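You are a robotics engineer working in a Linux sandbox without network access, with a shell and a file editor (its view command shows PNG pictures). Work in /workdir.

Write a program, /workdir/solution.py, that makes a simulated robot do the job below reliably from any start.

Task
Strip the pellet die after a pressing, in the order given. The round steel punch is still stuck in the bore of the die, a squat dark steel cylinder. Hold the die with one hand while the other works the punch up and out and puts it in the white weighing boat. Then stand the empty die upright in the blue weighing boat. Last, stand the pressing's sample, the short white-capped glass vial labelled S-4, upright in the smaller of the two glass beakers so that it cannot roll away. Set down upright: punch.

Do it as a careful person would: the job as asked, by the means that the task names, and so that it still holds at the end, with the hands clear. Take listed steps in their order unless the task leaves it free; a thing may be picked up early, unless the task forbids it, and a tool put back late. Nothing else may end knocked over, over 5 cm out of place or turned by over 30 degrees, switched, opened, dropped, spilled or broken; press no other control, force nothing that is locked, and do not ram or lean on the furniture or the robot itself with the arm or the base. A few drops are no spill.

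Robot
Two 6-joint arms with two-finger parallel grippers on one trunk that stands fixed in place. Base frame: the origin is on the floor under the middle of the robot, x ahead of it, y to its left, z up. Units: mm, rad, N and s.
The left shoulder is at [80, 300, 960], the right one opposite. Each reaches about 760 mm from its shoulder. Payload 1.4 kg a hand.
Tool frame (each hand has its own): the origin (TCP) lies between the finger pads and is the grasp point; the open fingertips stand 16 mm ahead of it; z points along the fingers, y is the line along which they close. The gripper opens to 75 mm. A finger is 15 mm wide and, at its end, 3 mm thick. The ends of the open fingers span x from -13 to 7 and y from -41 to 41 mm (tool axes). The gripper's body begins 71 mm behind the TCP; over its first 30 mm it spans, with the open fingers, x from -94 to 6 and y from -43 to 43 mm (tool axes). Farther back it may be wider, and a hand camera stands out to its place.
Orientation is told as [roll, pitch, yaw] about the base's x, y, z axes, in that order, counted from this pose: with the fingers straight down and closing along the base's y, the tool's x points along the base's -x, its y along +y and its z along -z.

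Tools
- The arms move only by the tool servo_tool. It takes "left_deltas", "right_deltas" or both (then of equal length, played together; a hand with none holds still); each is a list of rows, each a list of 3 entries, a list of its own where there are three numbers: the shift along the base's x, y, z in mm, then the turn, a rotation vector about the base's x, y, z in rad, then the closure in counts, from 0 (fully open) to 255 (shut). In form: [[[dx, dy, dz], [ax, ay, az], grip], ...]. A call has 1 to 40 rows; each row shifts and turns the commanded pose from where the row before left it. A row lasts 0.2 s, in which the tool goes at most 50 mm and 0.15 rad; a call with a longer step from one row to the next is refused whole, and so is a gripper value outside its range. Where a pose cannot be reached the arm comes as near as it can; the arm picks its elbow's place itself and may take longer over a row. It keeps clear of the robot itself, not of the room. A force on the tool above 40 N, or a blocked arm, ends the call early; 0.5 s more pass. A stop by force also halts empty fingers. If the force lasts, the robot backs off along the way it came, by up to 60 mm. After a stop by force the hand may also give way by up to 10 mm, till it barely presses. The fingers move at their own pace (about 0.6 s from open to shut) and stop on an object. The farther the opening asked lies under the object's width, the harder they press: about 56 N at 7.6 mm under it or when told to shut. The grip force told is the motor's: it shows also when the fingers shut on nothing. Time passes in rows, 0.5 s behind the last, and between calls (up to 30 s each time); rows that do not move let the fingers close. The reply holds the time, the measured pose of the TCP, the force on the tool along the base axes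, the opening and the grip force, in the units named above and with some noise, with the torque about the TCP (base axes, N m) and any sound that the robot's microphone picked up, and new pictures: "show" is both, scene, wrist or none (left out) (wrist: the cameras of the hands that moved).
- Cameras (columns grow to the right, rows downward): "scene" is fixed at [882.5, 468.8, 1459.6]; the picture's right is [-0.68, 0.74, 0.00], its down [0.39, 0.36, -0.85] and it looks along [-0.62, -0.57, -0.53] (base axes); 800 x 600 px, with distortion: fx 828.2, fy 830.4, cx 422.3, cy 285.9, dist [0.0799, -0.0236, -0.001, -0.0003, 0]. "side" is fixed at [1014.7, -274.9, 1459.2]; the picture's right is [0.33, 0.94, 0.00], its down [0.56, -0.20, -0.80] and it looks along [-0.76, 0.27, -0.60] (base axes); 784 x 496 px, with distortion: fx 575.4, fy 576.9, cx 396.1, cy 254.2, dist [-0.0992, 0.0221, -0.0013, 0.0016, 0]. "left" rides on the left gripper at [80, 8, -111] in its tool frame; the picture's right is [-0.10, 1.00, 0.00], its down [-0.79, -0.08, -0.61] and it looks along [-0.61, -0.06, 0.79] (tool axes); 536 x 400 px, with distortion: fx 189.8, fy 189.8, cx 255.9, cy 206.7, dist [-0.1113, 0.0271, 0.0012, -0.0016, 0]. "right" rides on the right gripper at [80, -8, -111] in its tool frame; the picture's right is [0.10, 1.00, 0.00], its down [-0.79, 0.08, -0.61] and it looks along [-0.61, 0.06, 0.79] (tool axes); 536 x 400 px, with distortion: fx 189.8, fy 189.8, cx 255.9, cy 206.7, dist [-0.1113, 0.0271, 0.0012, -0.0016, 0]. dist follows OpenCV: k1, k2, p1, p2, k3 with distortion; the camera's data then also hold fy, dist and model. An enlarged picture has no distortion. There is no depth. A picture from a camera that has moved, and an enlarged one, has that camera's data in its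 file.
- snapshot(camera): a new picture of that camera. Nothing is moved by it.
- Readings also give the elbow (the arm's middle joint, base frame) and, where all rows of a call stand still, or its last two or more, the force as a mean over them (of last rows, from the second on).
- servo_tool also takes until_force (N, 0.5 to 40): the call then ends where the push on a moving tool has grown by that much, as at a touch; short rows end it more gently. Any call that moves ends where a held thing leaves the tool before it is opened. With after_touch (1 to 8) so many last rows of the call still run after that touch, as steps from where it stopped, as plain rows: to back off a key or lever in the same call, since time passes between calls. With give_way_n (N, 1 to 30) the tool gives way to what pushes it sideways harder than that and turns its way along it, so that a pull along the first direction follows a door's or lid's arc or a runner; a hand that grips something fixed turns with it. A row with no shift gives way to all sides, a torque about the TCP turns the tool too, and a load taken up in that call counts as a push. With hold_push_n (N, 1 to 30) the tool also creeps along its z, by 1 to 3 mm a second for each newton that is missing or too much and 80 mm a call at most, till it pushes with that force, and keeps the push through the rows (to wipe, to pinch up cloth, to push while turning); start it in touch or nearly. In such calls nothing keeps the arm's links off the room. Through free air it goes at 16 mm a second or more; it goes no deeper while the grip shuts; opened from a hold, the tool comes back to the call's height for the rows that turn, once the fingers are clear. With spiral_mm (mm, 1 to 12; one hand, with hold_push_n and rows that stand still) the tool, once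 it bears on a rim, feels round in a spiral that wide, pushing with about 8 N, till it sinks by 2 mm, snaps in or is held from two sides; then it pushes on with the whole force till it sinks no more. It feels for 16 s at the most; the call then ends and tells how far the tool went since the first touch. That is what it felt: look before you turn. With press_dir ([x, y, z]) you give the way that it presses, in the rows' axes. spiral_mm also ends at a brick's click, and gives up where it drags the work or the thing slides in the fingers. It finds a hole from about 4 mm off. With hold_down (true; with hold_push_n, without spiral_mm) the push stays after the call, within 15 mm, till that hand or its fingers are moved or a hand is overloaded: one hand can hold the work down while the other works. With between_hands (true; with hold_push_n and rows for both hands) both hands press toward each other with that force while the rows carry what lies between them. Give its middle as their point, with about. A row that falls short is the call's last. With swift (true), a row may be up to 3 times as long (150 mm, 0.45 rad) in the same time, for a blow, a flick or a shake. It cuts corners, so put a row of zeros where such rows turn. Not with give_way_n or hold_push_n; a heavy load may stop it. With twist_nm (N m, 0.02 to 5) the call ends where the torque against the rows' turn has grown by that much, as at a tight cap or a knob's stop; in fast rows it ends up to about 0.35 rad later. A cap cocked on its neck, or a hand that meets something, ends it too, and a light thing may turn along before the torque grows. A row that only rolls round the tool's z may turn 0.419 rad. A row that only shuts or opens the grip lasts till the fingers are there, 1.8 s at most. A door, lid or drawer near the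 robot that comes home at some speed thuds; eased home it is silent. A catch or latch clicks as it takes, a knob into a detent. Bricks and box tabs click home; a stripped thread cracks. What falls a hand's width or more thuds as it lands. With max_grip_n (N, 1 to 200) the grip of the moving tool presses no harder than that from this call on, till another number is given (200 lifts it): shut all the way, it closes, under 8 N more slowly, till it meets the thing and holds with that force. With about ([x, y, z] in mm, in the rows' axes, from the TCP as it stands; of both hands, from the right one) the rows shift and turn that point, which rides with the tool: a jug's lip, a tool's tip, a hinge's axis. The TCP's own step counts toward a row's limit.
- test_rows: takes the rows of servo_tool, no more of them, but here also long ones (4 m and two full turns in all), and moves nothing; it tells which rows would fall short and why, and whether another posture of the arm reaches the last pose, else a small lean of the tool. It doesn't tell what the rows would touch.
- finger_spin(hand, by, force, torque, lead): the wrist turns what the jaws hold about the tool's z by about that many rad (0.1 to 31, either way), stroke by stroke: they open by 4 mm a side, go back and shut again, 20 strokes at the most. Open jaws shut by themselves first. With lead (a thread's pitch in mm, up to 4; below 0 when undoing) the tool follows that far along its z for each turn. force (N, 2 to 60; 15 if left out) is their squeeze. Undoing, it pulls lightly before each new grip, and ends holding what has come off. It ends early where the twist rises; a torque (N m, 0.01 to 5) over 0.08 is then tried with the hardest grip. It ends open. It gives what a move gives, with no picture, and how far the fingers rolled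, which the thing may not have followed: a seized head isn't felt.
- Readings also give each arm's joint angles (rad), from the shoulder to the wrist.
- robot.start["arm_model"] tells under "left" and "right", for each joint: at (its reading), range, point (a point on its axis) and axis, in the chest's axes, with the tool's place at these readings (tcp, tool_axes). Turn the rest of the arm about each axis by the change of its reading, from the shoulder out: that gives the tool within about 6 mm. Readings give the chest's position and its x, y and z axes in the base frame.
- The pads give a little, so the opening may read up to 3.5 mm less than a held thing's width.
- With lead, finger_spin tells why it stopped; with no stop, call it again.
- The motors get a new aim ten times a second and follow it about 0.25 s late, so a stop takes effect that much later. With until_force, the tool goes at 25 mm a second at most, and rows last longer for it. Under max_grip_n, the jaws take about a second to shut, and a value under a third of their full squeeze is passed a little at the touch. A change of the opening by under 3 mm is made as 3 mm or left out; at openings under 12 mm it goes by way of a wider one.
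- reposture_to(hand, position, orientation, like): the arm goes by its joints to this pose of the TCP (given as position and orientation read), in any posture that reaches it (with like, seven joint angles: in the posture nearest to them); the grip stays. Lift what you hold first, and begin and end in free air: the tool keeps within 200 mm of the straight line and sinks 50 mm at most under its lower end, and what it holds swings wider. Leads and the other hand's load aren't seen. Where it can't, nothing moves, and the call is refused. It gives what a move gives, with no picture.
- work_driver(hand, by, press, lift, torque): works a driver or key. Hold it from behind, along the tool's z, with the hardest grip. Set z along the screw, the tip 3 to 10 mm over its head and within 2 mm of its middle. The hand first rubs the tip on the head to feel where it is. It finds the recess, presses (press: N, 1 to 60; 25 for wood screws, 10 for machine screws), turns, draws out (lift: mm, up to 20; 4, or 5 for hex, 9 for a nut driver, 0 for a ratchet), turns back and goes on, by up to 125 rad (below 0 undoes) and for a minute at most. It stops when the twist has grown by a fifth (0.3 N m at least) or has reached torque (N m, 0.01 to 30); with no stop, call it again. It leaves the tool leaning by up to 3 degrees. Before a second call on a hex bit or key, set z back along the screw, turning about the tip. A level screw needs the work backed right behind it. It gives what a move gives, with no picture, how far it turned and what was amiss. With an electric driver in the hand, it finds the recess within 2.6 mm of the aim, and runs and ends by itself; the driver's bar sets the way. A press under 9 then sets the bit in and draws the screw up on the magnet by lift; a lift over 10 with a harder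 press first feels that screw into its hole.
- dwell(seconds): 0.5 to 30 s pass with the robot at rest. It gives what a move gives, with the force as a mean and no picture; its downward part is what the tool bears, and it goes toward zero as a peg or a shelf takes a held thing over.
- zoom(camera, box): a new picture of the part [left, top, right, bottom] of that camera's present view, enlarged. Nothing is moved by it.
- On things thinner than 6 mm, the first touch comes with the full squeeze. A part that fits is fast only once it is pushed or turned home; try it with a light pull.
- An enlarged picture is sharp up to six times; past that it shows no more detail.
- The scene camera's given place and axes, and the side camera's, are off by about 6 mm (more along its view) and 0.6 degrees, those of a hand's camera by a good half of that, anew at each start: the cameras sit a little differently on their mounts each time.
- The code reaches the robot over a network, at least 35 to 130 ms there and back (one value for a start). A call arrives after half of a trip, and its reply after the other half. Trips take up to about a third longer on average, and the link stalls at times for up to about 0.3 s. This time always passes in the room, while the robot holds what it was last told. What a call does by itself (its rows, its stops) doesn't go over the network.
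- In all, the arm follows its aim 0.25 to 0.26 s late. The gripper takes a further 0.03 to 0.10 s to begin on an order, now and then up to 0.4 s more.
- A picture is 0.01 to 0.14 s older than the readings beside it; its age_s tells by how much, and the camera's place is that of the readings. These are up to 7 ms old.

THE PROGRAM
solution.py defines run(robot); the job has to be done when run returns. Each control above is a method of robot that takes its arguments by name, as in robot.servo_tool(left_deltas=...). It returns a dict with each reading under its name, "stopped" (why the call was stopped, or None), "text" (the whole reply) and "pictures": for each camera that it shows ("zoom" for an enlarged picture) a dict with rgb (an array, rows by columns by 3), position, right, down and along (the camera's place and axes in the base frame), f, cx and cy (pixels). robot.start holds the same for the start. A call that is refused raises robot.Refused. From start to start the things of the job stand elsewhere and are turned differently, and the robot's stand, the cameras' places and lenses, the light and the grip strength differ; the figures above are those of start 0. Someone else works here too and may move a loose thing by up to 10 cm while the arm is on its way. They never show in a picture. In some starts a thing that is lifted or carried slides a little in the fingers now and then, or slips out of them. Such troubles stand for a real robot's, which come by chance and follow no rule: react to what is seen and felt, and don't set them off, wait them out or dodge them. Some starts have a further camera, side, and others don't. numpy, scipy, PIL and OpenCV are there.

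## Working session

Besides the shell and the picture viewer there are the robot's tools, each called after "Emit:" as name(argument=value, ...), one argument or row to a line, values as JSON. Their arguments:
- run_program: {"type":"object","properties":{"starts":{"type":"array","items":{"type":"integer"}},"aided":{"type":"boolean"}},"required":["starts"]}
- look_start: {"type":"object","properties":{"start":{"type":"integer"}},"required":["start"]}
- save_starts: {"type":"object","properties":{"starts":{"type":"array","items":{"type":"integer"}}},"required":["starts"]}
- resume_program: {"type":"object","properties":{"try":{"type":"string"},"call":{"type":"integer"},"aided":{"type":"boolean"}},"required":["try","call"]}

Start 0 reads:
clock: 0.0
left_position: [397.0, 298.4, 885.1]
left_orientation: [0.002, -0.002, -0.011]
left_force: [-0.1, -0.3, 0.6]
left_moment: [-0.03, -0.02, 0.01]
left_width: 74.9
left_gripper_force: 0.0
left_joint angles: [0.007, 0.464, 0.0, 1.63, 1.045, 1.573, -0.003]
left_elbow: [198.0, 299.1, 1196.2]
right_position: [306.1, -300.1, 884.2]
right_orientation: [0.007, -0.003, 0.0]
right_force: [0.5, -0.5, 0.4]
right_moment: [0.04, -0.01, 0.02]
right_width: 74.9
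right_gripper_force: 0.1
right_joint angles: [-0.003, 0.14, 0.0, 2.066, 0.934, 1.564, -0.003]
right_elbow: [117.2, -300.0, 1221.1]
chest position: [0.2, 0.0, 960.3]
chest axes: [[1.0, 0.0, 0.0], [0.0, 1.0, 0.0], [0.0, 0.0, 1.0]]
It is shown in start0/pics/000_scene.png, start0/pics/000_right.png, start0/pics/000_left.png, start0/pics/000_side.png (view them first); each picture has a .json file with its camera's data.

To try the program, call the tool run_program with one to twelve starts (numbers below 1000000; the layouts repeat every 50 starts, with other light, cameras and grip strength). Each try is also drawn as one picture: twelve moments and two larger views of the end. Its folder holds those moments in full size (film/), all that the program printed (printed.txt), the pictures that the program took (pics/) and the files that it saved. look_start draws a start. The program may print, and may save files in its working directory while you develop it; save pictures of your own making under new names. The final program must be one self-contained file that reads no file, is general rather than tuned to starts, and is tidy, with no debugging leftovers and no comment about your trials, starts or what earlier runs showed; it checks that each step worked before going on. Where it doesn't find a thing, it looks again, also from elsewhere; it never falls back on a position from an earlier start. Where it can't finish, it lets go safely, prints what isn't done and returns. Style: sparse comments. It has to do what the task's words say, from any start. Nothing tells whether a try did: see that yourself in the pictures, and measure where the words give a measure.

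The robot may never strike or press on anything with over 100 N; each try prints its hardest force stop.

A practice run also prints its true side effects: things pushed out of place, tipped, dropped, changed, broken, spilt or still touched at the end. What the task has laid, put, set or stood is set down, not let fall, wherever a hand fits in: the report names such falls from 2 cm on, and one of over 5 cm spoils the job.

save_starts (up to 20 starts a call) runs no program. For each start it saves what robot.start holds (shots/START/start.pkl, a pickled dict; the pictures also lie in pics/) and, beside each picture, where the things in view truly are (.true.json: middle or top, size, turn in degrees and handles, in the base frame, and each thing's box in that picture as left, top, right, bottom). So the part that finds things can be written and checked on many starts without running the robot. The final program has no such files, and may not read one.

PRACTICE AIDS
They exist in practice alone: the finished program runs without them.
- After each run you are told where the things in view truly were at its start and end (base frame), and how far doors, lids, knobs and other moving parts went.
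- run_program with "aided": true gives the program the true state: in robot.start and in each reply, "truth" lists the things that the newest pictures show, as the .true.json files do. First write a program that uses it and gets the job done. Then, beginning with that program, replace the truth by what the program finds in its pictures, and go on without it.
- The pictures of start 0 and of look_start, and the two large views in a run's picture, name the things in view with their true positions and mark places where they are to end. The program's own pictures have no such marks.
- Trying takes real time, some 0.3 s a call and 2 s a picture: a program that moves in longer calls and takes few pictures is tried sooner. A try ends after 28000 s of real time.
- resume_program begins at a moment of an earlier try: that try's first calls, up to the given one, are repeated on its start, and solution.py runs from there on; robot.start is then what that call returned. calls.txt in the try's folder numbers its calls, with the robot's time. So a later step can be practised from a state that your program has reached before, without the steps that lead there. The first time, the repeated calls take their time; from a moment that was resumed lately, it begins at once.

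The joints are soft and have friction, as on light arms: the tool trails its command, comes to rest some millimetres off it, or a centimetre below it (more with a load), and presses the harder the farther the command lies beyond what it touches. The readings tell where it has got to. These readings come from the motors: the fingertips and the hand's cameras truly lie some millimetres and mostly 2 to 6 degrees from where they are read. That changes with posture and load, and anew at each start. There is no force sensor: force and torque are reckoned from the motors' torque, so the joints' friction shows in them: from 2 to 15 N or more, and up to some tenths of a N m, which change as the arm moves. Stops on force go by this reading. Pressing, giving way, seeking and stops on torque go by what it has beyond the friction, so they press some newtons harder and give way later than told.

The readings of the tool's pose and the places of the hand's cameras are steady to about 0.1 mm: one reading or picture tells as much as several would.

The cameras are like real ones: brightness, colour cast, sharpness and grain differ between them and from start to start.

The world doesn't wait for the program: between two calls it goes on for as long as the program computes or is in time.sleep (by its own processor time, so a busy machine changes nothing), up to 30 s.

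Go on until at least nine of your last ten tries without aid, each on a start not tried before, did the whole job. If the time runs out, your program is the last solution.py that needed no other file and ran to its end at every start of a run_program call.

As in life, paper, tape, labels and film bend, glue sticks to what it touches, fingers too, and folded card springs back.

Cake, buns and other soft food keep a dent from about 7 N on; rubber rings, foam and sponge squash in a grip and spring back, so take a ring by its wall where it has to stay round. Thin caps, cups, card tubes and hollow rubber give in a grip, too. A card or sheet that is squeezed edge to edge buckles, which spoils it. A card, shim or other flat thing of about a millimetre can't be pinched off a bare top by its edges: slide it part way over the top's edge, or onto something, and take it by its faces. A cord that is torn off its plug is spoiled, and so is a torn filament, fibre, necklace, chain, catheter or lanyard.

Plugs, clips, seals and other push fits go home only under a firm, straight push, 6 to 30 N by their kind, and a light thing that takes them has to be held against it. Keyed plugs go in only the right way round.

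```bash
cd /workdir; ls -laR . | head -50; cat start0/pics/*.json; nproc; free -g; python3 -c "import cv2, scipy, numpy; print(cv2.__version__, scipy.__version__, numpy.__version__)"; pip list 2>/dev/null
```

```text
.:
total 16
drwxr-xr-x  4 agent agent 4096 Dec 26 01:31 .
drwxr-xr-x 22 root  root  4096 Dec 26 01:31 ..
drwxr-xr-x  2 agent agent 4096 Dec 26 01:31 pics
drwxr-xr-x  3 agent agent 4096 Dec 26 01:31 start0

./pics:
total 8
drwxr-xr-x 2 agent agent 4096 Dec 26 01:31 .
drwxr-xr-x 4 agent agent 4096 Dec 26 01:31 ..

./start0:
total 12
drwxr-xr-x 3 agent agent 4096 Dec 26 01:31 .
drwxr-xr-x 4 agent agent 4096 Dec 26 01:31 ..
drwxr-xr-x 2 agent agent 4096 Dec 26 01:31 pics

./start0/pics:
total 1868
drwxr-xr-x 2 agent agent   4096 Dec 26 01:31 .
drwxr-xr-x 3 agent agent   4096 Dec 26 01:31 ..
-rw-r--r-- 1 agent agent    275 Jan  1  1970 000_left.json
-rw-r--r-- 1 agent agent 332808 Jan  1  1970 000_left.png
-rw-r--r-- 1 agent agent    275 Jan  1  1970 000_right.json
-rw-r--r-- 1 agent agent 293704 Jan  1  1970 000_right.png
-rw-r--r-- 1 agent agent    272 Jan  1  1970 000_scene.json
-rw-r--r-- 1 agent agent 699721 Jan  1  1970 000_scene.png
-rw-r--r-- 1 agent agent    275 Jan  1  1970 000_side.json
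-rw-r--r-- 1 agent agent 553879 Jan  1  1970 000_side.png
{"position": [316.6, 307.8, 995.9], "right": [0.1072, 0.9942, 0.0009], "down": [0.7851, -0.0852, 0.6134], "along": [0.6099, -0.0651, -0.7898], "f": 189.8, "cx": 255.9, "cy": 206.7, "fy": 189.8, "dist": [-0.1113, 0.0271, 0.0012, -0.0016, 0], "model": "radial", "age_s": 0.109}{"position": [225.3, -308.2, 994.5], "right": [-0.0988, 0.9951, 0.0055], "down": [0.7849, 0.0746, 0.6151], "along": [0.6117, 0.0651, -0.7884], "f": 189.8, "cx": 255.9, "cy": 206.7, "fy": 189.8, "dist": [-0.1113, 0.0271, 0.0012, -0.0016, 0], "model": "radial", "age_s": 0.114}{"position": [882.5, 468.8, 1459.6], "right": [-0.677, 0.736, 0.0], "down": [0.3893, 0.3582, -0.8486], "along": [-0.6245, -0.5745, -0.529], "f": 828.2, "cx": 422.3, "cy": 285.9, "fy": 830.4, "dist": [0.0799, -0.0236, -0.001, -0.0003, 0], "model": "radial", "age_s": 0.132}{"position": [1014.7, -274.9, 1459.2], "right": [0.3309, 0.9437, 0.0], "down": [0.5618, -0.197, -0.8034], "along": [-0.7582, 0.2659, -0.5954], "f": 575.4, "cx": 396.1, "cy": 254.2, "fy": 576.9, "dist": [-0.0992, 0.0221, -0.0013, 0.0016, 0], "model": "radial", "age_s": 0.103}2
               total        used        free      shared  buff/cache   available
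Mem:               3           0           3           0           0           3
Swap:              0           0           0
4.12.0 1.16.1 2.3.5
```

View /workdir/start0/pics/000_scene.png

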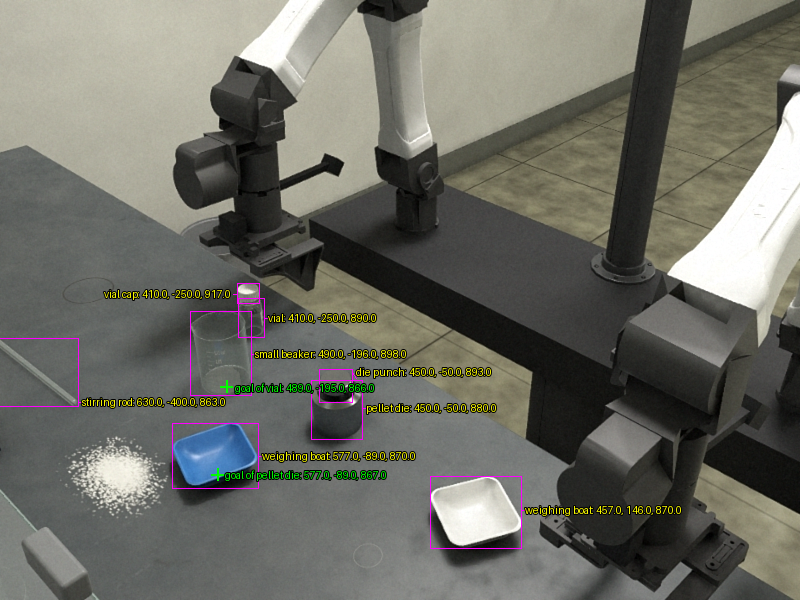

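View /workdir/start0/pics/000_right.png

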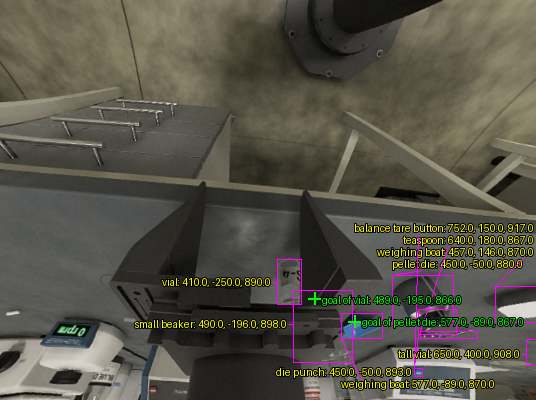

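View /workdir/start0/pics/000_left.png

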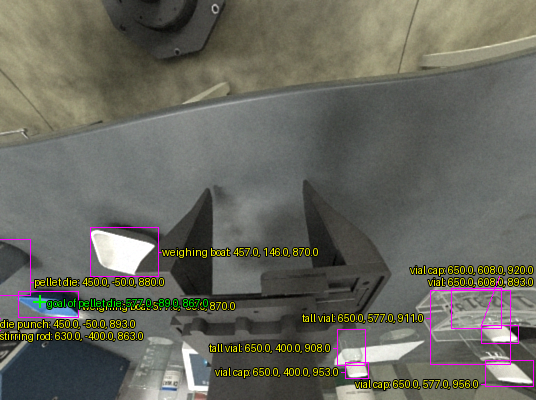

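View /workdir/start0/pics/000_side.png

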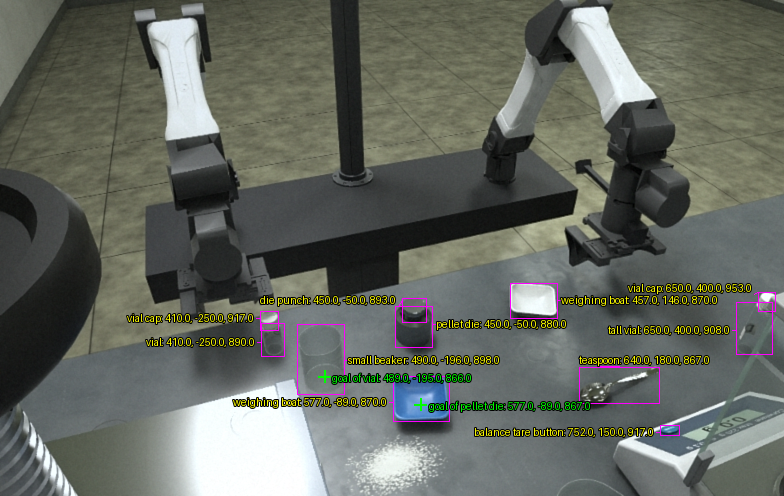

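Emit:
save_starts(
  starts=[0,1,2,3,4,5,6,7,8,9,10,11,12,13,14,15,16,17,18,19],
)

```text
shots/0: start.pkl, pics/000_scene.true.json, pics/000_right.true.json, pics/000_left.true.json, pics/000_side.true.json
shots/1: start.pkl, pics/000_scene.true.json, pics/000_right.true.json, pics/000_left.true.json, pics/000_side.true.json
shots/2: start.pkl, pics/000_scene.true.json, pics/000_right.true.json, pics/000_left.true.json, pics/000_side.true.json
shots/3: start.pkl, pics/000_scene.true.json, pics/000_right.true.json, pics/000_left.true.json, pics/000_side.true.json
shots/4: start.pkl, pics/000_scene.true.json, pics/000_right.true.json, pics/000_left.true.json, pics/000_side.true.json
shots/5: start.pkl, pics/000_scene.true.json, pics/000_right.true.json, pics/000_left.true.json, pics/000_side.true.json
shots/6: start.pkl, pics/000_scene.true.json, pics/000_right.true.json, pics/000_left.true.json, pics/000_side.true.json
shots/7: start.pkl, pics/000_scene.true.json, pics/000_right.true.json, pics/000_left.true.json, pics/000_side.true.json
shots/8: start.pkl, pics/000_scene.true.json, pics/000_right.true.json, pics/000_left.true.json, pics/000_side.true.json
shots/9: start.pkl, pics/000_scene.true.json, pics/000_right.true.json, pics/000_left.true.json, pics/000_side.true.json
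shots/10: start.pkl, pics/000_scene.true.json, pics/000_right.true.json, pics/000_left.true.json, pics/000_side.true.json
shots/11: start.pkl, pics/000_scene.true.json, pics/000_right.true.json, pics/000_left.true.json, pics/000_side.true.json
shots/12: start.pkl, pics/000_scene.true.json, pics/000_right.true.json, pics/000_left.true.json, pics/000_side.true.json
shots/13: start.pkl, pics/000_scene.true.json, pics/000_right.true.json, pics/000_left.true.json, pics/000_side.true.json
shots/14: start.pkl, pics/000_scene.true.json, pics/000_right.true.json, pics/000_left.true.json, pics/000_side.true.json
shots/15: start.pkl, pics/000_scene.true.json, pics/000_right.true.json, pics/000_left.true.json, pics/000_side.true.json
shots/16: start.pkl, pics/000_scene.true.json, pics/000_right.true.json, pics/000_left.true.json, pics/000_side.true.json
shots/17: start.pkl, pics/000_scene.true.json, pics/000_right.true.json, pics/000_left.true.json, pics/000_side.true.json
shots/18: start.pkl, pics/000_scene.true.json, pics/000_right.true.json, pics/000_left.true.json, pics/000_side.true.json
shots/19: start.pkl, pics/000_scene.true.json, pics/000_right.true.json, pics/000_left.true.json, pics/000_side.true.json
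```

```bash
cd /workdir; ls shots/0 shots/0/pics; cat shots/0/pics/000_scene.true.json; echo; cat shots/0/pics/000_left.true.json; python3 -c "
import pickle
d=pickle.load(open('shots/0/start.pkl','rb'))
for k,v in d.items():
    if k=='pictures':
        for c,p in v.items(): print(c,{a:(b if a!='rgb' else b.shape) for a,b in p.items()})
    else: print(k,repr(v))
"
```

```text
shots/0:
pics
start.pkl

shots/0/pics:
000_left.json
000_left.png
000_left.true.json
000_right.json
000_right.png
000_right.true.json
000_scene.json
000_scene.png
000_scene.true.json
000_side.json
000_side.png
000_side.true.json
{"time_s": 0.0, "things": [{"name": "pellet die", "centre": [450.0, -50.0, 880.0], "size": [52.0, 52.0, 40.0], "yaw": -90.0, "tilt": 0, "foot_top_z": [860.0, 900.0], "box": [311, 380, 362, 439]}, {"name": "die punch", "centre": [450.0, -50.0, 893.0], "size": [34.0, 34.0, 51.0], "yaw": -90.0, "tilt": 0, "foot_top_z": [868.0, 919.0], "box": [319, 369, 352, 402]}, {"name": "weighing boat", "centre": [457.0, 146.0, 870.0], "size": [70.0, 70.0, 20.0], "yaw": 62.0, "tilt": 0, "foot_top_z": [860.0, 880.0], "box": [430, 476, 521, 548]}, {"name": "weighing boat", "centre": [577.0, -89.0, 870.0], "size": [70.0, 70.0, 20.0], "yaw": -108.0, "tilt": 0, "foot_top_z": [860.0, 880.0], "box": [172, 423, 258, 488]}, {"name": "vial", "centre": [410.0, -250.0, 890.0], "size": [27.0, 27.0, 60.0], "yaw": -90.0, "tilt": 0, "foot_top_z": [860.0, 920.0], "box": [238, 298, 264, 337]}, {"name": "small beaker", "centre": [490.0, -196.0, 898.0], "size": [60.0, 57.0, 76.0], "yaw": 132.0, "tilt": 0, "foot_top_z": [860.0, 936.0], "box": [190, 311, 251, 395]}, {"name": "vial cap", "centre": [410.0, -250.0, 917.0], "size": [24.0, 24.0, 12.0], "yaw": -90.0, "tilt": 0, "foot_top_z": [911.0, 923.0], "box":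 [237, 283, 259, 303]}, {"name": "tall vial", "centre": [650.0, 400.0, 908.0], "size": [27.0, 27.0, 96.0], "yaw": -90.0, "tilt": 0, "foot_top_z": [860.0, 956.0]}, {"name": "vial cap", "centre": [650.0, 400.0, 953.0], "size": [24.0, 24.0, 12.0], "yaw": -90.0, "tilt": 0, "foot_top_z": [947.0, 959.0]}, {"name": "teaspoon", "centre": [640.0, 180.0, 867.0], "size": [140.0, 29.0, 14.0], "yaw": -86.0, "tilt": 0, "foot_top_z": [860.0, 874.0], "handles": [[639.0, 199.0, 867.0]]}, {"name": "stirring rod", "centre": [630.0, -400.0, 863.0], "size": [250.0, 7.0, 7.0], "yaw": -88.0, "tilt": 0, "foot_top_z": [860.0, 867.0], "box": [-3, 338, 78, 406]}, {"name": "tall vial", "centre": [650.0, 577.0, 911.0], "size": [27.0, 27.0, 96.0], "yaw": -80.0, "tilt": 0, "foot_top_z": [863.0, 959.0]}, {"name": "vial cap", "centre": [650.0, 577.0, 956.0], "size": [24.0, 24.0, 12.0], "yaw": -80.0, "tilt": 0, "foot_top_z": [950.0, 962.0]}, {"name": "balance tare button", "centre": [752.0, 150.0, 917.0], "handles": [[751.0, 150.0, 919.0]], "moves": "slides", "axis": [0.62, 0.0, -0.79], "now": -0.0, "shut_open": [0.0, 2.0]}, {"name": "vial", "centre": [650.0, 608.0, 893.0], "size": [27.0, 27.0, 60.0], "yaw": -88.0, "tilt": 0, "foot_top_z": [863.0, 923.0]}, {"name": "vial cap", "centre": [650.0, 608.0, 920.0], "size": [24.0, 24.0, 12.0], "yaw": -88.0, "tilt": 0, "foot_top_z": [914.0, 926.0]}]}
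{"time_s": 0.0, "things": [{"name": "pellet die", "centre": [450.0, -50.0, 880.0], "size": [52.0, 52.0, 40.0], "yaw": -90.0, "tilt": 0, "foot_top_z": [860.0, 900.0], "box": [-41, 239, 30, 295]}, {"name": "die punch", "centre": [450.0, -50.0, 893.0], "size": [34.0, 34.0, 51.0], "yaw": -90.0, "tilt": 0, "foot_top_z": [868.0, 919.0], "box": [-42, 282, -23, 303]}, {"name": "weighing boat", "centre": [457.0, 146.0, 870.0], "size": [70.0, 70.0, 20.0], "yaw": 62.0, "tilt": 0, "foot_top_z": [860.0, 880.0], "box": [90, 227, 158, 276]}, {"name": "weighing boat", "centre": [577.0, -89.0, 870.0], "size": [70.0, 70.0, 20.0], "yaw": -108.0, "tilt": 0, "foot_top_z": [860.0, 880.0], "box": [18, 291, 78, 317]}, {"name": "vial", "centre": [410.0, -250.0, 890.0], "size": [27.0, 27.0, 60.0], "yaw": -90.0, "tilt": 0, "foot_top_z": [860.0, 920.0]}, {"name": "small beaker", "centre": [490.0, -196.0, 898.0], "size": [60.0, 57.0, 76.0], "yaw": 132.0, "tilt": 0, "foot_top_z": [860.0, 936.0]}, {"name": "vial cap", "centre": [410.0, -250.0, 917.0], "size": [24.0, 24.0, 12.0], "yaw": -90.0, "tilt": 0, "foot_top_z": [911.0, 923.0]}, {"name": "tall vial", "centre": [650.0, 400.0, 908.0], "size": [27.0, 27.0, 96.0], "yaw": -90.0, "tilt": 0, "foot_top_z": [860.0, 956.0], "box": [337, 329, 365, 365]}, {"name": "vial cap", "centre": [650.0, 400.0, 953.0], "size": [24.0, 24.0, 12.0], "yaw": -90.0, "tilt": 0, "foot_top_z": [947.0, 959.0], "box": [345, 362, 368, 378]}, {"name": "teaspoon", "centre": [640.0, 180.0, 867.0], "size": [140.0, 29.0, 14.0], "yaw": -86.0, "tilt": 0, "foot_top_z": [860.0, 874.0], "handles": [[639.0, 199.0, 867.0]]}, {"name": "stirring rod", "centre": [630.0, -400.0, 863.0], "size": [250.0, 7.0, 7.0], "yaw": -88.0, "tilt": 0, "foot_top_z": [860.0, 867.0], "box": [-45, 312, -4, 324]},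 {"name": "tall vial", "centre": [650.0, 577.0, 911.0], "size": [27.0, 27.0, 96.0], "yaw": -80.0, "tilt": 0, "foot_top_z": [863.0, 959.0], "box": [430, 290, 510, 364]}, {"name": "vial cap", "centre": [650.0, 577.0, 956.0], "size": [24.0, 24.0, 12.0], "yaw": -80.0, "tilt": 0, "foot_top_z": [950.0, 962.0], "box": [485, 360, 533, 386]}, {"name": "balance tare button", "centre": [752.0, 150.0, 917.0], "handles": [[751.0, 150.0, 919.0]], "moves": "slides", "axis": [0.62, 0.0, -0.79], "now": -0.0, "shut_open": [0.0, 2.0]}, {"name": "vial", "centre": [650.0, 608.0, 893.0], "size": [27.0, 27.0, 60.0], "yaw": -88.0, "tilt": 0, "foot_top_z": [863.0, 923.0], "box": [451, 288, 501, 328]}, {"name": "vial cap", "centre": [650.0, 608.0, 920.0], "size": [24.0, 24.0, 12.0], "yaw": -88.0, "tilt": 0, "foot_top_z": [914.0, 926.0], "box": [481, 325, 518, 343]}]}stopped None
text 'clock: 0.0\nleft_position: [397.0, 298.4, 885.1]\nleft_orientation: [0.002, -0.002, -0.011]\nleft_force: [-0.1, -0.3, 0.6]\nleft_moment: [-0.03, -0.02, 0.01]\nleft_width: 74.9\nleft_gripper_force: 0.0\nleft_joint angles: [0.007, 0.464, 0.0, 1.63, 1.045, 1.573, -0.003]\nleft_elbow: [198.0, 299.1, 1196.2]\nright_position: [306.1, -300.1, 884.2]\nright_orientation: [0.007, -0.003, 0.0]\nright_force: [0.5, -0.5, 0.4]\nright_moment: [0.04, -0.01, 0.02]\nright_width: 74.9\nright_gripper_force: 0.1\nright_joint angles: [-0.003, 0.14, 0.0, 2.066, 0.934, 1.564, -0.003]\nright_elbow: [117.2, -300.0, 1221.1]\nchest position: [0.2, 0.0, 960.3]\nchest axes: [[1.0, 0.0, 0.0], [0.0, 1.0, 0.0], [0.0, 0.0, 1.0]]'
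clock 0.0
left_position [397.0, 298.4, 885.1]
left_orientation [0.002, -0.002, -0.011]
left_force [-0.1, -0.3, 0.6]
left_moment [-0.03, -0.02, 0.01]
left_width 74.9
left_gripper_force 0.0
left_joint angles [0.007, 0.464, 0.0, 1.63, 1.045, 1.573, -0.003]
left_elbow [198.0, 299.1, 1196.2]
right_position [306.1, -300.1, 884.2]
right_orientation [0.007, -0.003, 0.0]
right_force [0.5, -0.5, 0.4]
right_moment [0.04, -0.01, 0.02]
right_width 74.9
right_gripper_force 0.1
right_joint angles [-0.003, 0.14, 0.0, 2.066, 0.934, 1.564, -0.003]
right_elbow [117.2, -300.0, 1221.1]
chest position [0.2, 0.0, 960.3]
chest axes [[1.0, 0.0, 0.0], [0.0, 1.0, 0.0], [0.0, 0.0, 1.0]]
scene {'position': array([ 882.5,  468.8, 1459.6]), 'right': array([-0.677,  0.736,  0.   ]), 'down': array([ 0.3893,  0.3582, -0.8486]), 'along': array([-0.6245, -0.5745, -0.529 ]), 'f': 828.2, 'cx': 422.3, 'cy': 285.9, 'fy': 830.4, 'dist': array([ 0.0799, -0.0236, -0.001 , -0.0003,  0.    ]), 'model': 'radial', 'age_s': 0.132, 'rgb': (600, 800, 3)}
right {'position': array([ 225.3, -308.2,  994.5]), 'right': array([-0.0988,  0.9951,  0.0055]), 'down': array([0.7849, 0.0746, 0.6151]), 'along': array([ 0.6117,  0.0651, -0.7884]), 'f': 189.8, 'cx': 255.9, 'cy': 206.7, 'fy': 189.8, 'dist': array([-0.1113,  0.0271,  0.0012, -0.0016,  0.    ]), 'model': 'radial', 'age_s': 0.114, 'rgb': (400, 536, 3)}
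left {'position': array([316.6, 307.8, 995.9]), 'right': array([1.072e-01, 9.942e-01, 9.000e-04]), 'down': array([ 0.7851, -0.0852,  0.6134]), 'along': array([ 0.6099, -0.0651, -0.7898]), 'f': 189.8, 'cx': 255.9, 'cy': 206.7, 'fy': 189.8, 'dist': array([-0.1113,  0.0271,  0.0012, -0.0016,  0.    ]), 'model': 'radial', 'age_s': 0.109, 'rgb': (400, 536, 3)}
side {'position': array([1014.7, -274.9, 1459.2]), 'right': array([0.3309, 0.9437, 0.    ]), 'down': array([ 0.5618, -0.197 , -0.8034]), 'along': array([-0.7582,  0.2659, -0.5954]), 'f': 575.4, 'cx': 396.1, 'cy': 254.2, 'fy': 576.9, 'dist': array([-0.0992,  0.0221, -0.0013,  0.0016,  0.    ]), 'model': 'radial', 'age_s': 0.103, 'rgb': (496, 784, 3)}
arm_model {'left': {'at': [0.00646, 0.46513, 0.0, 1.62961, 1.04563, 1.57237, -0.00436], 'range': [[-2.58309, 3.01942], [-1.53589, 2.05949], [0.0, 0.0], [0.03491, 3.05433], [-1.53589, 1.53589], [0.03491, 3.10669], [-2.05949, 2.05949]], 'point': [[60.0, 300.0, -40.9], [80.0, 299.8, 0.0], [80.0, 299.8, 0.0], [198.4, 299.1, 236.0], [440.6, 297.5, 165.3], [480.2, 297.3, 91.4], [440.7, 297.6, 56.0]], 'axis': [[0.0, 0.0, -1.0], [0.0064, 1.0, 0.0], [0.0, 0.0, 0.0], [0.0064, 1.0, 0.0], [0.0064, 1.0, 0.0], [1.0, -0.0064, 0.0013], [-0.0013, -0.0015, 1.0]], 'slides': [False, False, False, False, False, False, False], 'tcp': [396.9, 298.3, -75.0], 'tool_axes': [[-0.9999, 0.0108, -0.0013], [0.0108, 0.9999, 0.0016], [0.0013, 0.0015, -1.0]]}, 'right': {'at': [-0.00384, 0.13893, 0.0, 2.0663, 0.93358, 1.56382, -0.00419], 'range': [[-2.58309, 3.01942], [-1.53589, 2.05949], [0.0, 0.0], [0.03491, 3.05433], [-1.53589, 1.53589], [0.03491, 3.10669], [-2.05949, 2.05949]], 'point': [[60.0, -300.0, -40.9], [80.0, -300.1, 0.0], [80.0, -300.1, 0.0], [116.5, -300.2, 261.5], [349.4, -301.1, 164.6], [389.2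, -301.3, 90.7], [349.8, -300.9, 55.3]], 'axis': [[0.0, 0.0, 1.0], [0.0038, 1.0, 0.0], [0.0, 0.0, 0.0], [0.0038, 1.0, 0.0], [0.0038, 1.0, 0.0], [-1.0, 0.0038, -0.0029], [0.0029, 0.007, -1.0]], 'slides': [False, False, False, False, False, False, False], 'tcp': [306.1, -300.0, -75.8], 'tool_axes': [[-1.0, -0.0004, -0.0029], [-0.0005, 1.0, 0.007], [0.0029, 0.007, -1.0]]}}
```

Emit:
save_starts(
  starts=[20,21,22,23,24,25,26,27,28,29,30,31,32,33,34,35,36,37,38,39],
)

```text
shots/20: start.pkl, pics/000_scene.true.json, pics/000_right.true.json, pics/000_left.true.json, pics/000_side.true.json
shots/21: start.pkl, pics/000_scene.true.json, pics/000_right.true.json, pics/000_left.true.json, pics/000_side.true.json
shots/22: start.pkl, pics/000_scene.true.json, pics/000_right.true.json, pics/000_left.true.json, pics/000_side.true.json
shots/23: start.pkl, pics/000_scene.true.json, pics/000_right.true.json, pics/000_left.true.json, pics/000_side.true.json
shots/24: start.pkl, pics/000_scene.true.json, pics/000_right.true.json, pics/000_left.true.json, pics/000_side.true.json
shots/25: start.pkl, pics/000_scene.true.json, pics/000_right.true.json, pics/000_left.true.json, pics/000_side.true.json
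shots/26: start.pkl, pics/000_scene.true.json, pics/000_right.true.json, pics/000_left.true.json, pics/000_side.true.json
shots/27: start.pkl, pics/000_scene.true.json, pics/000_right.true.json, pics/000_left.true.json, pics/000_side.true.json
shots/28: start.pkl, pics/000_scene.true.json, pics/000_right.true.json, pics/000_left.true.json, pics/000_side.true.json
shots/29: start.pkl, pics/000_scene.true.json, pics/000_right.true.json, pics/000_left.true.json, pics/000_side.true.json
shots/30: start.pkl, pics/000_scene.true.json, pics/000_right.true.json, pics/000_left.true.json, pics/000_side.true.json
shots/31: start.pkl, pics/000_scene.true.json, pics/000_right.true.json, pics/000_left.true.json, pics/000_side.true.json
shots/32: start.pkl, pics/000_scene.true.json, pics/000_right.true.json, pics/000_left.true.json, pics/000_side.true.json
shots/33: start.pkl, pics/000_scene.true.json, pics/000_right.true.json, pics/000_left.true.json, pics/000_side.true.json
shots/34: start.pkl, pics/000_scene.true.json, pics/000_right.true.json, pics/000_left.true.json, pics/000_side.true.json
shots/35: start.pkl, pics/000_scene.true.json, pics/000_right.true.json, pics/000_left.true.json, pics/000_side.true.json
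shots/36: start.pkl, pics/000_scene.true.json, pics/000_right.true.json, pics/000_left.true.json, pics/000_side.true.json
shots/37: start.pkl, pics/000_scene.true.json, pics/000_right.true.json, pics/000_left.true.json, pics/000_side.true.json
shots/38: start.pkl, pics/000_scene.true.json, pics/000_right.true.json, pics/000_left.true.json, pics/000_side.true.json
shots/39: start.pkl, pics/000_scene.true.json, pics/000_right.true.json, pics/000_left.true.json, pics/000_side.true.json
```

```bash
cd /workdir; mkdir -p dev; cat > dev/common.py <<'E'
import pickle, json, glob, os, numpy as np, cv2
def load(s):
    return pickle.load(open(f'/workdir/shots/{s}/start.pkl','rb'))
def truth(s,cam='scene'):
    return json.load(open(f'/workdir/shots/{s}/pics/000_{cam}.true.json'))['things']
def save(name,rgb): cv2.imwrite(name,cv2.cvtColor(np.ascontiguousarray(rgb),cv2.COLOR_RGB2BGR))
def sheet(ims,cols):
    h=max(i.shape[0] for i in ims); w=max(i.shape[1] for i in ims)
    rows=(len(ims)+cols-1)//cols
    out=np.zeros((rows*h,cols*w,3),np.uint8)
    for k,i in enumerate(ims):
        out[k//cols*h:k//cols*h+i.shape[0],k%cols*w:k%cols*w+i.shape[1]]=i
    return out
E
cd dev; python3 -c "
from common import *
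for s in range(40):
    d=load(s); t=truth(s)
    print(s,'side' in d, 'sc',d['scene']['position'],d['scene']['rgb'].shape, d['scene']['f'],'L',d['left_position'],'R',d['right_position'],d['chest position'])
    print('    ',' | '.join(f\"{x['name']} {[int(a) for a in x['centre']]} {[int(a) for a in x.get('size',[])]}\" for x in t if x['name'] in ('pellet die','die punch','weighing boat','vial','small beaker') or 'beaker' in x['name']))
" | head -50
```

```text
Traceback (most recent call last):
  File "<string>", line 5, in <module>
    print(s,'side' in d, 'sc',d['scene']['position'],d['scene']['rgb'].shape, d['scene']['f'],'L',d['left_position'],'R',d['right_position'],d['chest position'])
                              ~^^^^^^^^^
KeyError: 'scene'
```

```bash
cd /workdir/dev; python3 -c "
from common import *
for s in range(40):
    d=load(s); t=truth(s); p=d['pictures']
    print(s,'side' in p, 'sc',p['scene']['position'],p['scene']['rgb'].shape, p['scene']['f'],'L',d['left_position'],'R',d['right_position'],d['chest position'])
    print('    ',' | '.join(f\"{x['name']} {[int(a) for a in x['centre']]} {[int(a) for a in x.get('size',[])]}\" for x in t if x['name'] in ('pellet die','die punch','weighing boat','vial','small beaker') or 'beaker' in x['name']))
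"
```

```text
0 True sc [ 882.5  468.8 1459.6] (600, 800, 3) 828.2 L [397.0, 298.4, 885.1] R [306.1, -300.1, 884.2] [0.2, 0.0, 960.3]
     pellet die [450, -50, 880] [52, 52, 40] | die punch [450, -50, 893] [34, 34, 51] | weighing boat [457, 146, 870] [70, 70, 20] | weighing boat [577, -89, 870] [70, 70, 20] | vial [410, -250, 890] [27, 27, 60] | small beaker [490, -196, 898] [60, 57, 76] | vial [650, 608, 893] [27, 27, 60]
1 True sc [ 874.7 -381.7 1670.1] (600, 800, 3) 646.0 L [398.4, 299.7, 886.5] R [398.3, -300.4, 885.6] [0.1, -0.0, 960.1]
     pellet die [500, 0, 880] [52, 52, 40] | die punch [500, 0, 893] [34, 34, 51] | weighing boat [579, 235, 870] [70, 70, 20] | weighing boat [596, -118, 870] [70, 70, 20] | vial [460, -200, 890] [27, 27, 60] | small beaker [573, -339, 898] [60, 57, 76]
2 True sc [ 740.3  523.5 1595.7] (600, 800, 3) 828.2 L [392.9, 302.7, 891.0] R [399.9, -303.1, 885.3] [0.0, -0.0, 959.9]
     pellet die [500, 0, 880] [52, 52, 40] | die punch [500, 0, 893] [34, 34, 51] | weighing boat [507, 112, 870] [70, 70, 20] | weighing boat [522, -110, 870] [70, 70, 20] | vial [460, -200, 890] [27, 27, 60] | small beaker [611, -249, 898] [60, 57, 76]
3 True sc [ 875.2  337.1 1500. ] (600, 800, 3) 705.9 L [398.4, 300.9, 886.0] R [397.4, -298.7, 884.7] [0.1, 0.1, 959.9]
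     pellet die [400, -50, 880] [52, 52, 40] | die punch [400, -50, 893] [34, 34, 51] | weighing boat [473, 207, 870] [70, 70, 20] | weighing boat [481, -59, 870] [70, 70, 20] | vial [360, -250, 890] [27, 27, 60] | small beaker [473, -164, 898] [60, 57, 76] | vial [600, 608, 893] [27, 27, 60]
4 True sc [ 734.5  885.7 1702.5] (600, 800, 3) 828.2 L [307.3, 299.9, 884.3] R [497.1, -303.2, 883.5] [-0.0, 0.2, 959.9]
     pellet die [400, 50, 880] [52, 52, 40] | die punch [400, 50, 893] [34, 34, 51] | weighing boat [396, 224, 870] [70, 70, 20] | weighing boat [533, -94, 870] [70, 70, 20] | vial [360, -150, 890] [27, 27, 60] | small beaker [383, -213, 898] [60, 57, 76]
5 True sc [ 660.6 -568.  1544.6] (600, 800, 3) 696.7 L [398.2, 301.0, 885.4] R [397.3, -302.0, 885.0] [0.1, 0.0, 960.0]
     pellet die [500, 50, 880] [52, 52, 40] | die punch [500, 50, 893] [34, 34, 51] | weighing boat [521, 192, 870] [70, 70, 20] | weighing boat [623, 45, 870] [70, 70, 20] | vial [460, -150, 890] [27, 27, 60] | small beaker [558, -243, 898] [60, 57, 76]
6 True sc [ 618.8  476.5 1664.7] (600, 800, 3) 691.4 L [393.7, 300.5, 889.6] R [398.0, -299.8, 885.1] [0.0, -0.0, 960.0]
     pellet die [450, 0, 880] [52, 52, 40] | die punch [450, 0, 893] [34, 34, 51] | weighing boat [513, 180, 870] [70, 70, 20] | weighing boat [598, -71, 870] [70, 70, 20] | vial [410, -200, 890] [27, 27, 60] | small beaker [534, -336, 898] [60, 57, 76]
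7 True sc [ 801.1  598.2 1423.9] (600, 800, 3) 699.8 L [396.2, 303.1, 886.4] R [400.4, -299.4, 886.1] [-0.1, 0.2, 960.0]
     pellet die [500, 50, 880] [52, 52, 40] | die punch [500, 50, 893] [34, 34, 51] | weighing boat [548, 224, 870] [70, 70, 20] | weighing boat [637, 90, 870] [70, 70, 20] | vial [460, -150, 890] [27, 27, 60] | small beaker [562, -231, 898] [60, 57, 76]
8 True sc [ 637.4  448.6 1663.3] (600, 800, 3) 748.7 L [398.7, 302.8, 887.6] R [397.5, -299.6, 885.5] [0.0, 0.1, 960.0]
     pellet die [500, 0, 880] [52, 52, 40] | die punch [500, 0, 893] [34, 34, 51] | weighing boat [452, 165, 870] [70, 70, 20] | weighing boat [624, 80, 870] [70, 70, 20] | vial [460, -200, 890] [27, 27, 60] | small beaker [551, -177, 898] [60, 57, 76]
9 True sc [ 564.3 -634.4 1578. ] (600, 800, 3) 639.4 L [397.7, 297.4, 886.2] R [303.6, -300.4, 885.0] [0.1, -0.1, 960.0]
     pellet die [450, 0, 880] [52, 52, 40] | die punch [450, 0, 893] [34, 34, 51] | weighing boat [394, 175, 870] [70, 70, 20] | weighing boat [588, -74, 870] [70, 70, 20] | vial [410, -200, 890] [27, 27, 60] | small beaker [489, -332, 898] [60, 57, 76] | vial [650, 658, 893] [27, 27, 60]
10 True sc [ 834.5  358.  1621. ] (600, 800, 3) 828.2 L [397.4, 297.1, 885.0] R [305.1, -299.5, 884.2] [0.0, 0.1, 960.1]
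     pellet die [450, -50, 880] [52, 52, 40] | die punch [450, -50, 893] [34, 34, 51] | weighing boat [555, 20, 870] [70, 70, 20] | weighing boat [540, -150, 870] [70, 70, 20] | vial [410, -250, 890] [27, 27, 60] | small beaker [520, -295, 898] [60, 57, 76] | vial [650, 608, 893] [27, 27, 60]
11 True sc [1060.7  681.2 1779.6] (600, 800, 3) 828.2 L [302.9, 300.2, 891.1] R [397.3, -299.5, 885.2] [0.0, -0.1, 960.0]
     pellet die [450, 0, 880] [52, 52, 40] | die punch [450, 0, 893] [34, 34, 51] | weighing boat [381, 288, 870] [70, 70, 20] | weighing boat [530, -140, 870] [70, 70, 20] | vial [410, -200, 890] [27, 27, 60] | small beaker [572, -281, 898] [60, 57, 76]
12 True sc [ 616.4 -658.8 1982. ] (600, 800, 3) 828.2 L [398.1, 301.2, 885.2] R [306.4, -302.1, 884.2] [-0.0, -0.1, 960.0]
     pellet die [500, -50, 880] [52, 52, 40] | die punch [500, -50, 893] [34, 34, 51] | weighing boat [430, 204, 870] [70, 70, 20] | weighing boat [636, -45, 870] [70, 70, 20] | vial [460, -250, 890] [27, 27, 60] | small beaker [585, -220, 898] [60, 57, 76] | vial [700, 608, 893] [27, 27, 60]
13 True sc [ 852.7  273.5 1648.5] (600, 800, 3) 828.2 L [397.1, 297.4, 885.2] R [306.5, -299.6, 884.2] [0.0, 0.2, 960.1]
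     pellet die [450, -50, 880] [52, 52, 40] | die punch [450, -50, 893] [34, 34, 51] | weighing boat [368, 159, 870] [70, 70, 20] | weighing boat [539, -105, 870] [70, 70, 20] | vial [410, -250, 890] [27, 27, 60] | small beaker [523, -276, 898] [60, 57, 76] | vial [650, 608, 893] [27, 27, 60]
14 True sc [1073.   478.7 1817.4] (600, 800, 3) 828.2 L [396.7, 300.2, 885.5] R [306.1, -300.0, 884.1] [0.1, -0.1, 959.9]
     pellet die [450, -50, 880] [52, 52, 40] | die punch [450, -50, 893] [34, 34, 51] | weighing boat [382, 175, 870] [70, 70, 20] | weighing boat [547, -110, 870] [70, 70, 20] | vial [410, -250, 890] [27, 27, 60] | small beaker [532, -246, 898] [60, 57, 76] | vial [650, 608, 893] [27, 27, 60]
15 True sc [ 837.   359.9 1623.4] (600, 800, 3) 747.3 L [307.7, 301.5, 885.0] R [307.7, -299.7, 884.5] [0.0, 0.2, 960.0]
     pellet die [500, -50, 880] [52, 52, 40] | die punch [500, -50, 893] [34, 34, 51] | weighing boat [432, 247, 870] [70, 70, 20] | weighing boat [592, 29, 870] [70, 70, 20] | vial [460, -250, 890] [27, 27, 60] | small beaker [596, -200, 898] [60, 57, 76]
16 True sc [ 733.6 -567.2 1979.5] (600, 800, 3) 828.2 L [396.7, 302.4, 885.9] R [395.2, -297.7, 885.2] [-0.0, -0.0, 960.1]
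     pellet die [450, 50, 880] [52, 52, 40] | die punch [450, 50, 893] [34, 34, 51] | weighing boat [494, 275, 870] [70, 70, 20] | weighing boat [589, 147, 870] [70, 70, 20] | vial [410, -150, 890] [27, 27, 60] | small beaker [485, -59, 898] [60, 57, 76]
17 True sc [ 719.3  410.3 1633.6] (600, 800, 3) 654.3 L [393.3, 301.2, 893.8] R [397.5, -301.4, 884.8] [-0.0, -0.0, 960.0]
     pellet die [450, 0, 880] [52, 52, 40] | die punch [450, 0, 893] [34, 34, 51] | weighing boat [501, 237, 870] [70, 70, 20] | weighing boat [586, 84, 870] [70, 70, 20] | vial [410, -200, 890] [27, 27, 60] | small beaker [454, -128, 898] [60, 57, 76]
18 True sc [ 926.5  481.3 1508.7] (600, 800, 3) 745.3 L [398.3, 302.8, 885.7] R [307.6, -300.1, 884.4] [0.0, 0.0, 959.9]
     pellet die [500, -50, 880] [52, 52, 40] | die punch [500, -50, 893] [34, 34, 51] | weighing boat [504, 272, 870] [70, 70, 20] | weighing boat [639, -15, 870] [70, 70, 20] | vial [460, -250, 890] [27, 27, 60] | small beaker [508, -173, 898] [60, 57, 76] | vial [700, 608, 893] [27, 27, 60]
19 True sc [ 675.4  542.1 1575.6] (600, 800, 3) 616.7 L [397.1, 302.6, 885.5] R [307.4, -300.7, 884.5] [0.1, 0.1, 959.9]
     pellet die [450, 50, 880] [52, 52, 40] | die punch [450, 50, 893] [34, 34, 51] | weighing boat [508, 267, 870] [70, 70, 20] | weighing boat [596, -104, 870] [70, 70, 20] | vial [410, -150, 890] [27, 27, 60] | small beaker [504, -257, 898] [60, 57, 76]
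20 True sc [ 773.9  526.7 1630.4] (600, 800, 3) 608.3 L [397.0, 299.5, 887.1] R [304.5, -298.1, 885.6] [-0.0, 0.0, 960.1]
     pellet die [450, 50, 880] [52, 52, 40] | die punch [450, 50, 893] [34, 34, 51] | weighing boat [503, 369, 870] [70, 70, 20] | weighing boat [579, 104, 870] [70, 70, 20] | vial [410, -150, 890] [27, 27, 60] | small beaker [479, -271, 898] [60, 57, 76]
21 True sc [1062.2  220.1 1480.3] (600, 800, 3) 798.1 L [397.7, 303.0, 884.4] R [397.7, -301.0, 884.8] [-0.2, -0.0, 960.0]
     pellet die [450, 0, 880] [52, 52, 40] | die punch [450, 0, 893] [34, 34, 51] | weighing boat [507, 209, 870] [70, 70, 20] | weighing boat [587, 53, 870] [70, 70, 20] | vial [410, -200, 890] [27, 27, 60] | small beaker [561, -263, 898] [60, 57, 76]
22 True sc [ 943.4  473.1 1586. ] (600, 800, 3) 696.3 L [397.8, 302.3, 885.1] R [306.1, -302.0, 884.2] [-0.2, 0.0, 959.9]
     pellet die [500, 50, 880] [52, 52, 40] | die punch [500, 50, 893] [34, 34, 51] | weighing boat [535, 340, 870] [70, 70, 20] | weighing boat [637, 40, 870] [70, 70, 20] | vial [460, -150, 890] [27, 27, 60] | small beaker [508, -262, 898] [60, 57, 76]
23 True sc [ 859.6 -139.1 1686. ] (600, 800, 3) 772.9 L [397.8, 299.2, 885.8] R [397.1, -299.6, 885.4] [-0.1, 0.1, 960.1]
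     pellet die [450, 50, 880] [52, 52, 40] | die punch [450, 50, 893] [34, 34, 51] | weighing boat [411, 141, 870] [70, 70, 20] | weighing boat [504, -49, 870] [70, 70, 20] | vial [410, -150, 890] [27, 27, 60] | small beaker [543, -259, 898] [60, 57, 76]
24 True sc [ 865.5 -467.9 1553.4] (600, 800, 3) 732.5 L [398.6, 303.0, 885.5] R [397.7, -301.5, 885.0] [0.2, 0.0, 960.1]
     pellet die [500, 0, 880] [52, 52, 40] | die punch [500, 0, 893] [34, 34, 51] | weighing boat [605, 280, 870] [70, 70, 20] | weighing boat [593, 93, 870] [70, 70, 20] | vial [460, -200, 890] [27, 27, 60] | small beaker [559, -254, 898] [60, 57, 76]
25 True sc [ 855.9 -249.3 1754.7] (600, 800, 3) 820.1 L [397.7, 300.8, 884.7] R [305.1, -300.2, 884.2] [0.0, -0.1, 959.9]
     pellet die [450, -50, 880] [52, 52, 40] | die punch [450, -50, 893] [34, 34, 51] | weighing boat [392, 252, 870] [70, 70, 20] | weighing boat [574, 5, 870] [70, 70, 20] | vial [410, -250, 890] [27, 27, 60] | small beaker [502, -379, 898] [60, 57, 76] | vial [650, 608, 893] [27, 27, 60]
26 True sc [ 639.5  434.9 1680.7] (600, 800, 3) 819.7 L [397.3, 301.5, 886.3] R [394.1, -301.6, 884.8] [0.1, 0.0, 960.0]
     pellet die [500, 0, 880] [52, 52, 40] | die punch [500, 0, 893] [34, 34, 51] | weighing boat [485, 129, 870] [70, 70, 20] | weighing boat [605, 39, 870] [70, 70, 20] | vial [460, -200, 890] [27, 27, 60] | small beaker [587, -243, 898] [60, 57, 76]
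27 True sc [ 877.6  355.5 1599.7] (600, 800, 3) 828.2 L [398.4, 301.5, 885.2] R [299.8, -246.1, 884.2] [-0.1, 0.0, 959.9]
     pellet die [400, -50, 880] [52, 52, 40] | die punch [400, -50, 893] [34, 34, 51] | weighing boat [493, 49, 870] [70, 70, 20] | weighing boat [435, -179, 870] [70, 70, 20] | vial [360, -250, 890] [27, 27, 60] | small beaker [519, -351, 898] [60, 57, 76] | vial [600, 608, 893] [27, 27, 60]
28 True sc [1172.3  241.7 1803.5] (600, 800, 3) 828.2 L [398.0, 300.0, 886.2] R [397.4, -302.6, 885.4] [0.1, -0.1, 959.8]
     pellet die [400, -50, 880] [52, 52, 40] | die punch [400, -50, 893] [34, 34, 51] | weighing boat [403, 266, 870] [70, 70, 20] | weighing boat [516, -93, 870] [70, 70, 20] | vial [360, -250, 890] [27, 27, 60] | small beaker [455, -209, 898] [60, 57, 76]
29 True sc [ 955.   423.5 1526.5] (600, 800, 3) 707.8 L [398.2, 297.0, 886.5] R [397.3, -300.2, 885.5] [-0.0, -0.1, 960.0]
     pellet die [450, 0, 880] [52, 52, 40] | die punch [450, 0, 893] [34, 34, 51] | weighing boat [509, 319, 870] [70, 70, 20] | weighing boat [550, 42, 870] [70, 70, 20] | vial [410, -200, 890] [27, 27, 60] | small beaker [524, -316, 898] [60, 57, 76]
30 True sc [ 593.8 -586.3 1585.1] (600, 800, 3) 758.1 L [396.9, 298.2, 885.0] R [306.9, -299.9, 883.9] [0.1, -0.2, 960.0]
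     pellet die [500, -50, 880] [52, 52, 40] | die punch [500, -50, 893] [34, 34, 51] | weighing boat [589, 235, 870] [70, 70, 20] | weighing boat [623, -124, 870] [70, 70, 20] | vial [460, -250, 890] [27, 27, 60] | small beaker [517, -134, 898] [60, 57, 76] | vial [700, 608, 893] [27, 27, 60]
31 True sc [ 809.2  175.8 1674.6] (600, 800, 3) 772.5 L [394.9, 299.3, 887.9] R [497.3, -301.1, 887.0] [0.1, 0.0, 960.0]
     pellet die [400, -50, 880] [52, 52, 40] | die punch [400, -50, 893] [34, 34, 51] | weighing boat [399, 148, 870] [70, 70, 20] | weighing boat [517, -23, 870] [70, 70, 20] | vial [360, -250, 890] [27, 27, 60] | small beaker [441, -291, 898] [60, 57, 76]
32 True sc [ 882.7 -135.5 1699. ] (600, 800, 3) 782.0 L [397.9, 300.6, 886.5] R [399.2, -300.5, 885.4] [0.0, 0.0, 960.0]
     pellet die [450, 0, 880] [52, 52, 40] | die punch [450, 0, 893] [34, 34, 51] | weighing boat [366, 194, 870] [70, 70, 20] | weighing boat [571, 84, 870] [70, 70, 20] | vial [410, -200, 890] [27, 27, 60] | small beaker [536, -293, 898] [60, 57, 76]
33 True sc [ 860.2 -312.8 1592.1] (600, 800, 3) 700.4 L [397.6, 302.9, 886.9] R [398.9, -300.9, 885.6] [-0.1, 0.0, 960.0]
     pellet die [450, 0, 880] [52, 52, 40] | die punch [450, 0, 893] [34, 34, 51] | weighing boat [445, 230, 870] [70, 70, 20] | weighing boat [547, -42, 870] [70, 70, 20] | vial [410, -200, 890] [27, 27, 60] | small beaker [577, -140, 898] [60, 57, 76]
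34 True sc [1030.2  281.3 1464.7] (600, 800, 3) 796.0 L [398.5, 302.6, 886.3] R [396.8, -302.9, 885.3] [-0.0, -0.1, 960.0]
     pellet die [500, 50, 880] [52, 52, 40] | die punch [500, 50, 893] [34, 34, 51] | weighing boat [463, 158, 870] [70, 70, 20] | weighing boat [599, 67, 870] [70, 70, 20] | vial [460, -150, 890] [27, 27, 60] | small beaker [553, -48, 898] [60, 57, 76]
35 True sc [ 480.1  604.  1550.5] (600, 800, 3) 684.4 L [396.9, 302.8, 886.6] R [398.8, -301.3, 885.4] [-0.2, 0.1, 960.0]
     pellet die [500, 0, 880] [52, 52, 40] | die punch [500, 0, 893] [34, 34, 51] | weighing boat [560, 184, 870] [70, 70, 20] | weighing boat [595, -19, 870] [70, 70, 20] | vial [460, -200, 890] [27, 27, 60] | small beaker [536, -177, 898] [60, 57, 76]
36 True sc [ 792.4  267.7 1691.2] (600, 800, 3) 717.0 L [396.5, 300.1, 886.2] R [306.3, -299.8, 884.0] [0.1, -0.0, 960.1]
     pellet die [450, -50, 880] [52, 52, 40] | die punch [450, -50, 893] [34, 34, 51] | weighing boat [510, 161, 870] [70, 70, 20] | weighing boat [598, -125, 870] [70, 70, 20] | vial [410, -250, 890] [27, 27, 60] | small beaker [436, -188, 898] [60, 57, 76] | vial [650, 608, 893] [27, 27, 60]
37 True sc [ 856.   336.1 1613.9] (600, 800, 3) 816.6 L [398.3, 300.0, 885.0] R [308.3, -299.6, 884.0] [0.2, -0.1, 960.1]
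     pellet die [450, -50, 880] [52, 52, 40] | die punch [450, -50, 893] [34, 34, 51] | weighing boat [426, 160, 870] [70, 70, 20] | weighing boat [550, -71, 870] [70, 70, 20] | vial [410, -250, 890] [27, 27, 60] | small beaker [526, -293, 898] [60, 57, 76] | vial [650, 608, 893] [27, 27, 60]
38 True sc [ 915.5 -335.7 1587. ] (600, 800, 3) 739.4 L [399.0, 303.1, 887.5] R [397.5, -299.6, 885.3] [0.1, 0.1, 960.0]
     pellet die [500, 50, 880] [52, 52, 40] | die punch [500, 50, 893] [34, 34, 51] | weighing boat [481, 218, 870] [70, 70, 20] | weighing boat [644, -20, 870] [70, 70, 20] | vial [460, -150, 890] [27, 27, 60] | small beaker [518, -65, 898] [60, 57, 76]
39 True sc [ 855.3  502.  1423.8] (600, 800, 3) 736.8 L [396.2, 300.9, 885.9] R [399.4, -302.2, 884.9] [-0.2, 0.1, 959.9]
     pellet die [450, 0, 880] [52, 52, 40] | die punch [450, 0, 893] [34, 34, 51] | weighing boat [533, 184, 870] [70, 70, 20] | weighing boat [554, 66, 870] [70, 70, 20] | vial [410, -200, 890] [27, 27, 60] | small beaker [571, -86, 898] [60, 57, 76]
```

```bash
cd /workdir/dev; python3 -c "
from common import *
for g in range(4):
    ims=[]
    for s in range(g*6,g*6+6):
        d=load(s); im=d['pictures']['scene']['rgb'].copy()
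        cv2.putText(im,str(s),(10,30),0,1,(255,255,0),2)
        ims.append(im)
    save(f'sheet{g}.png',sheet(ims,3))
"
```

```text
(no output)
```

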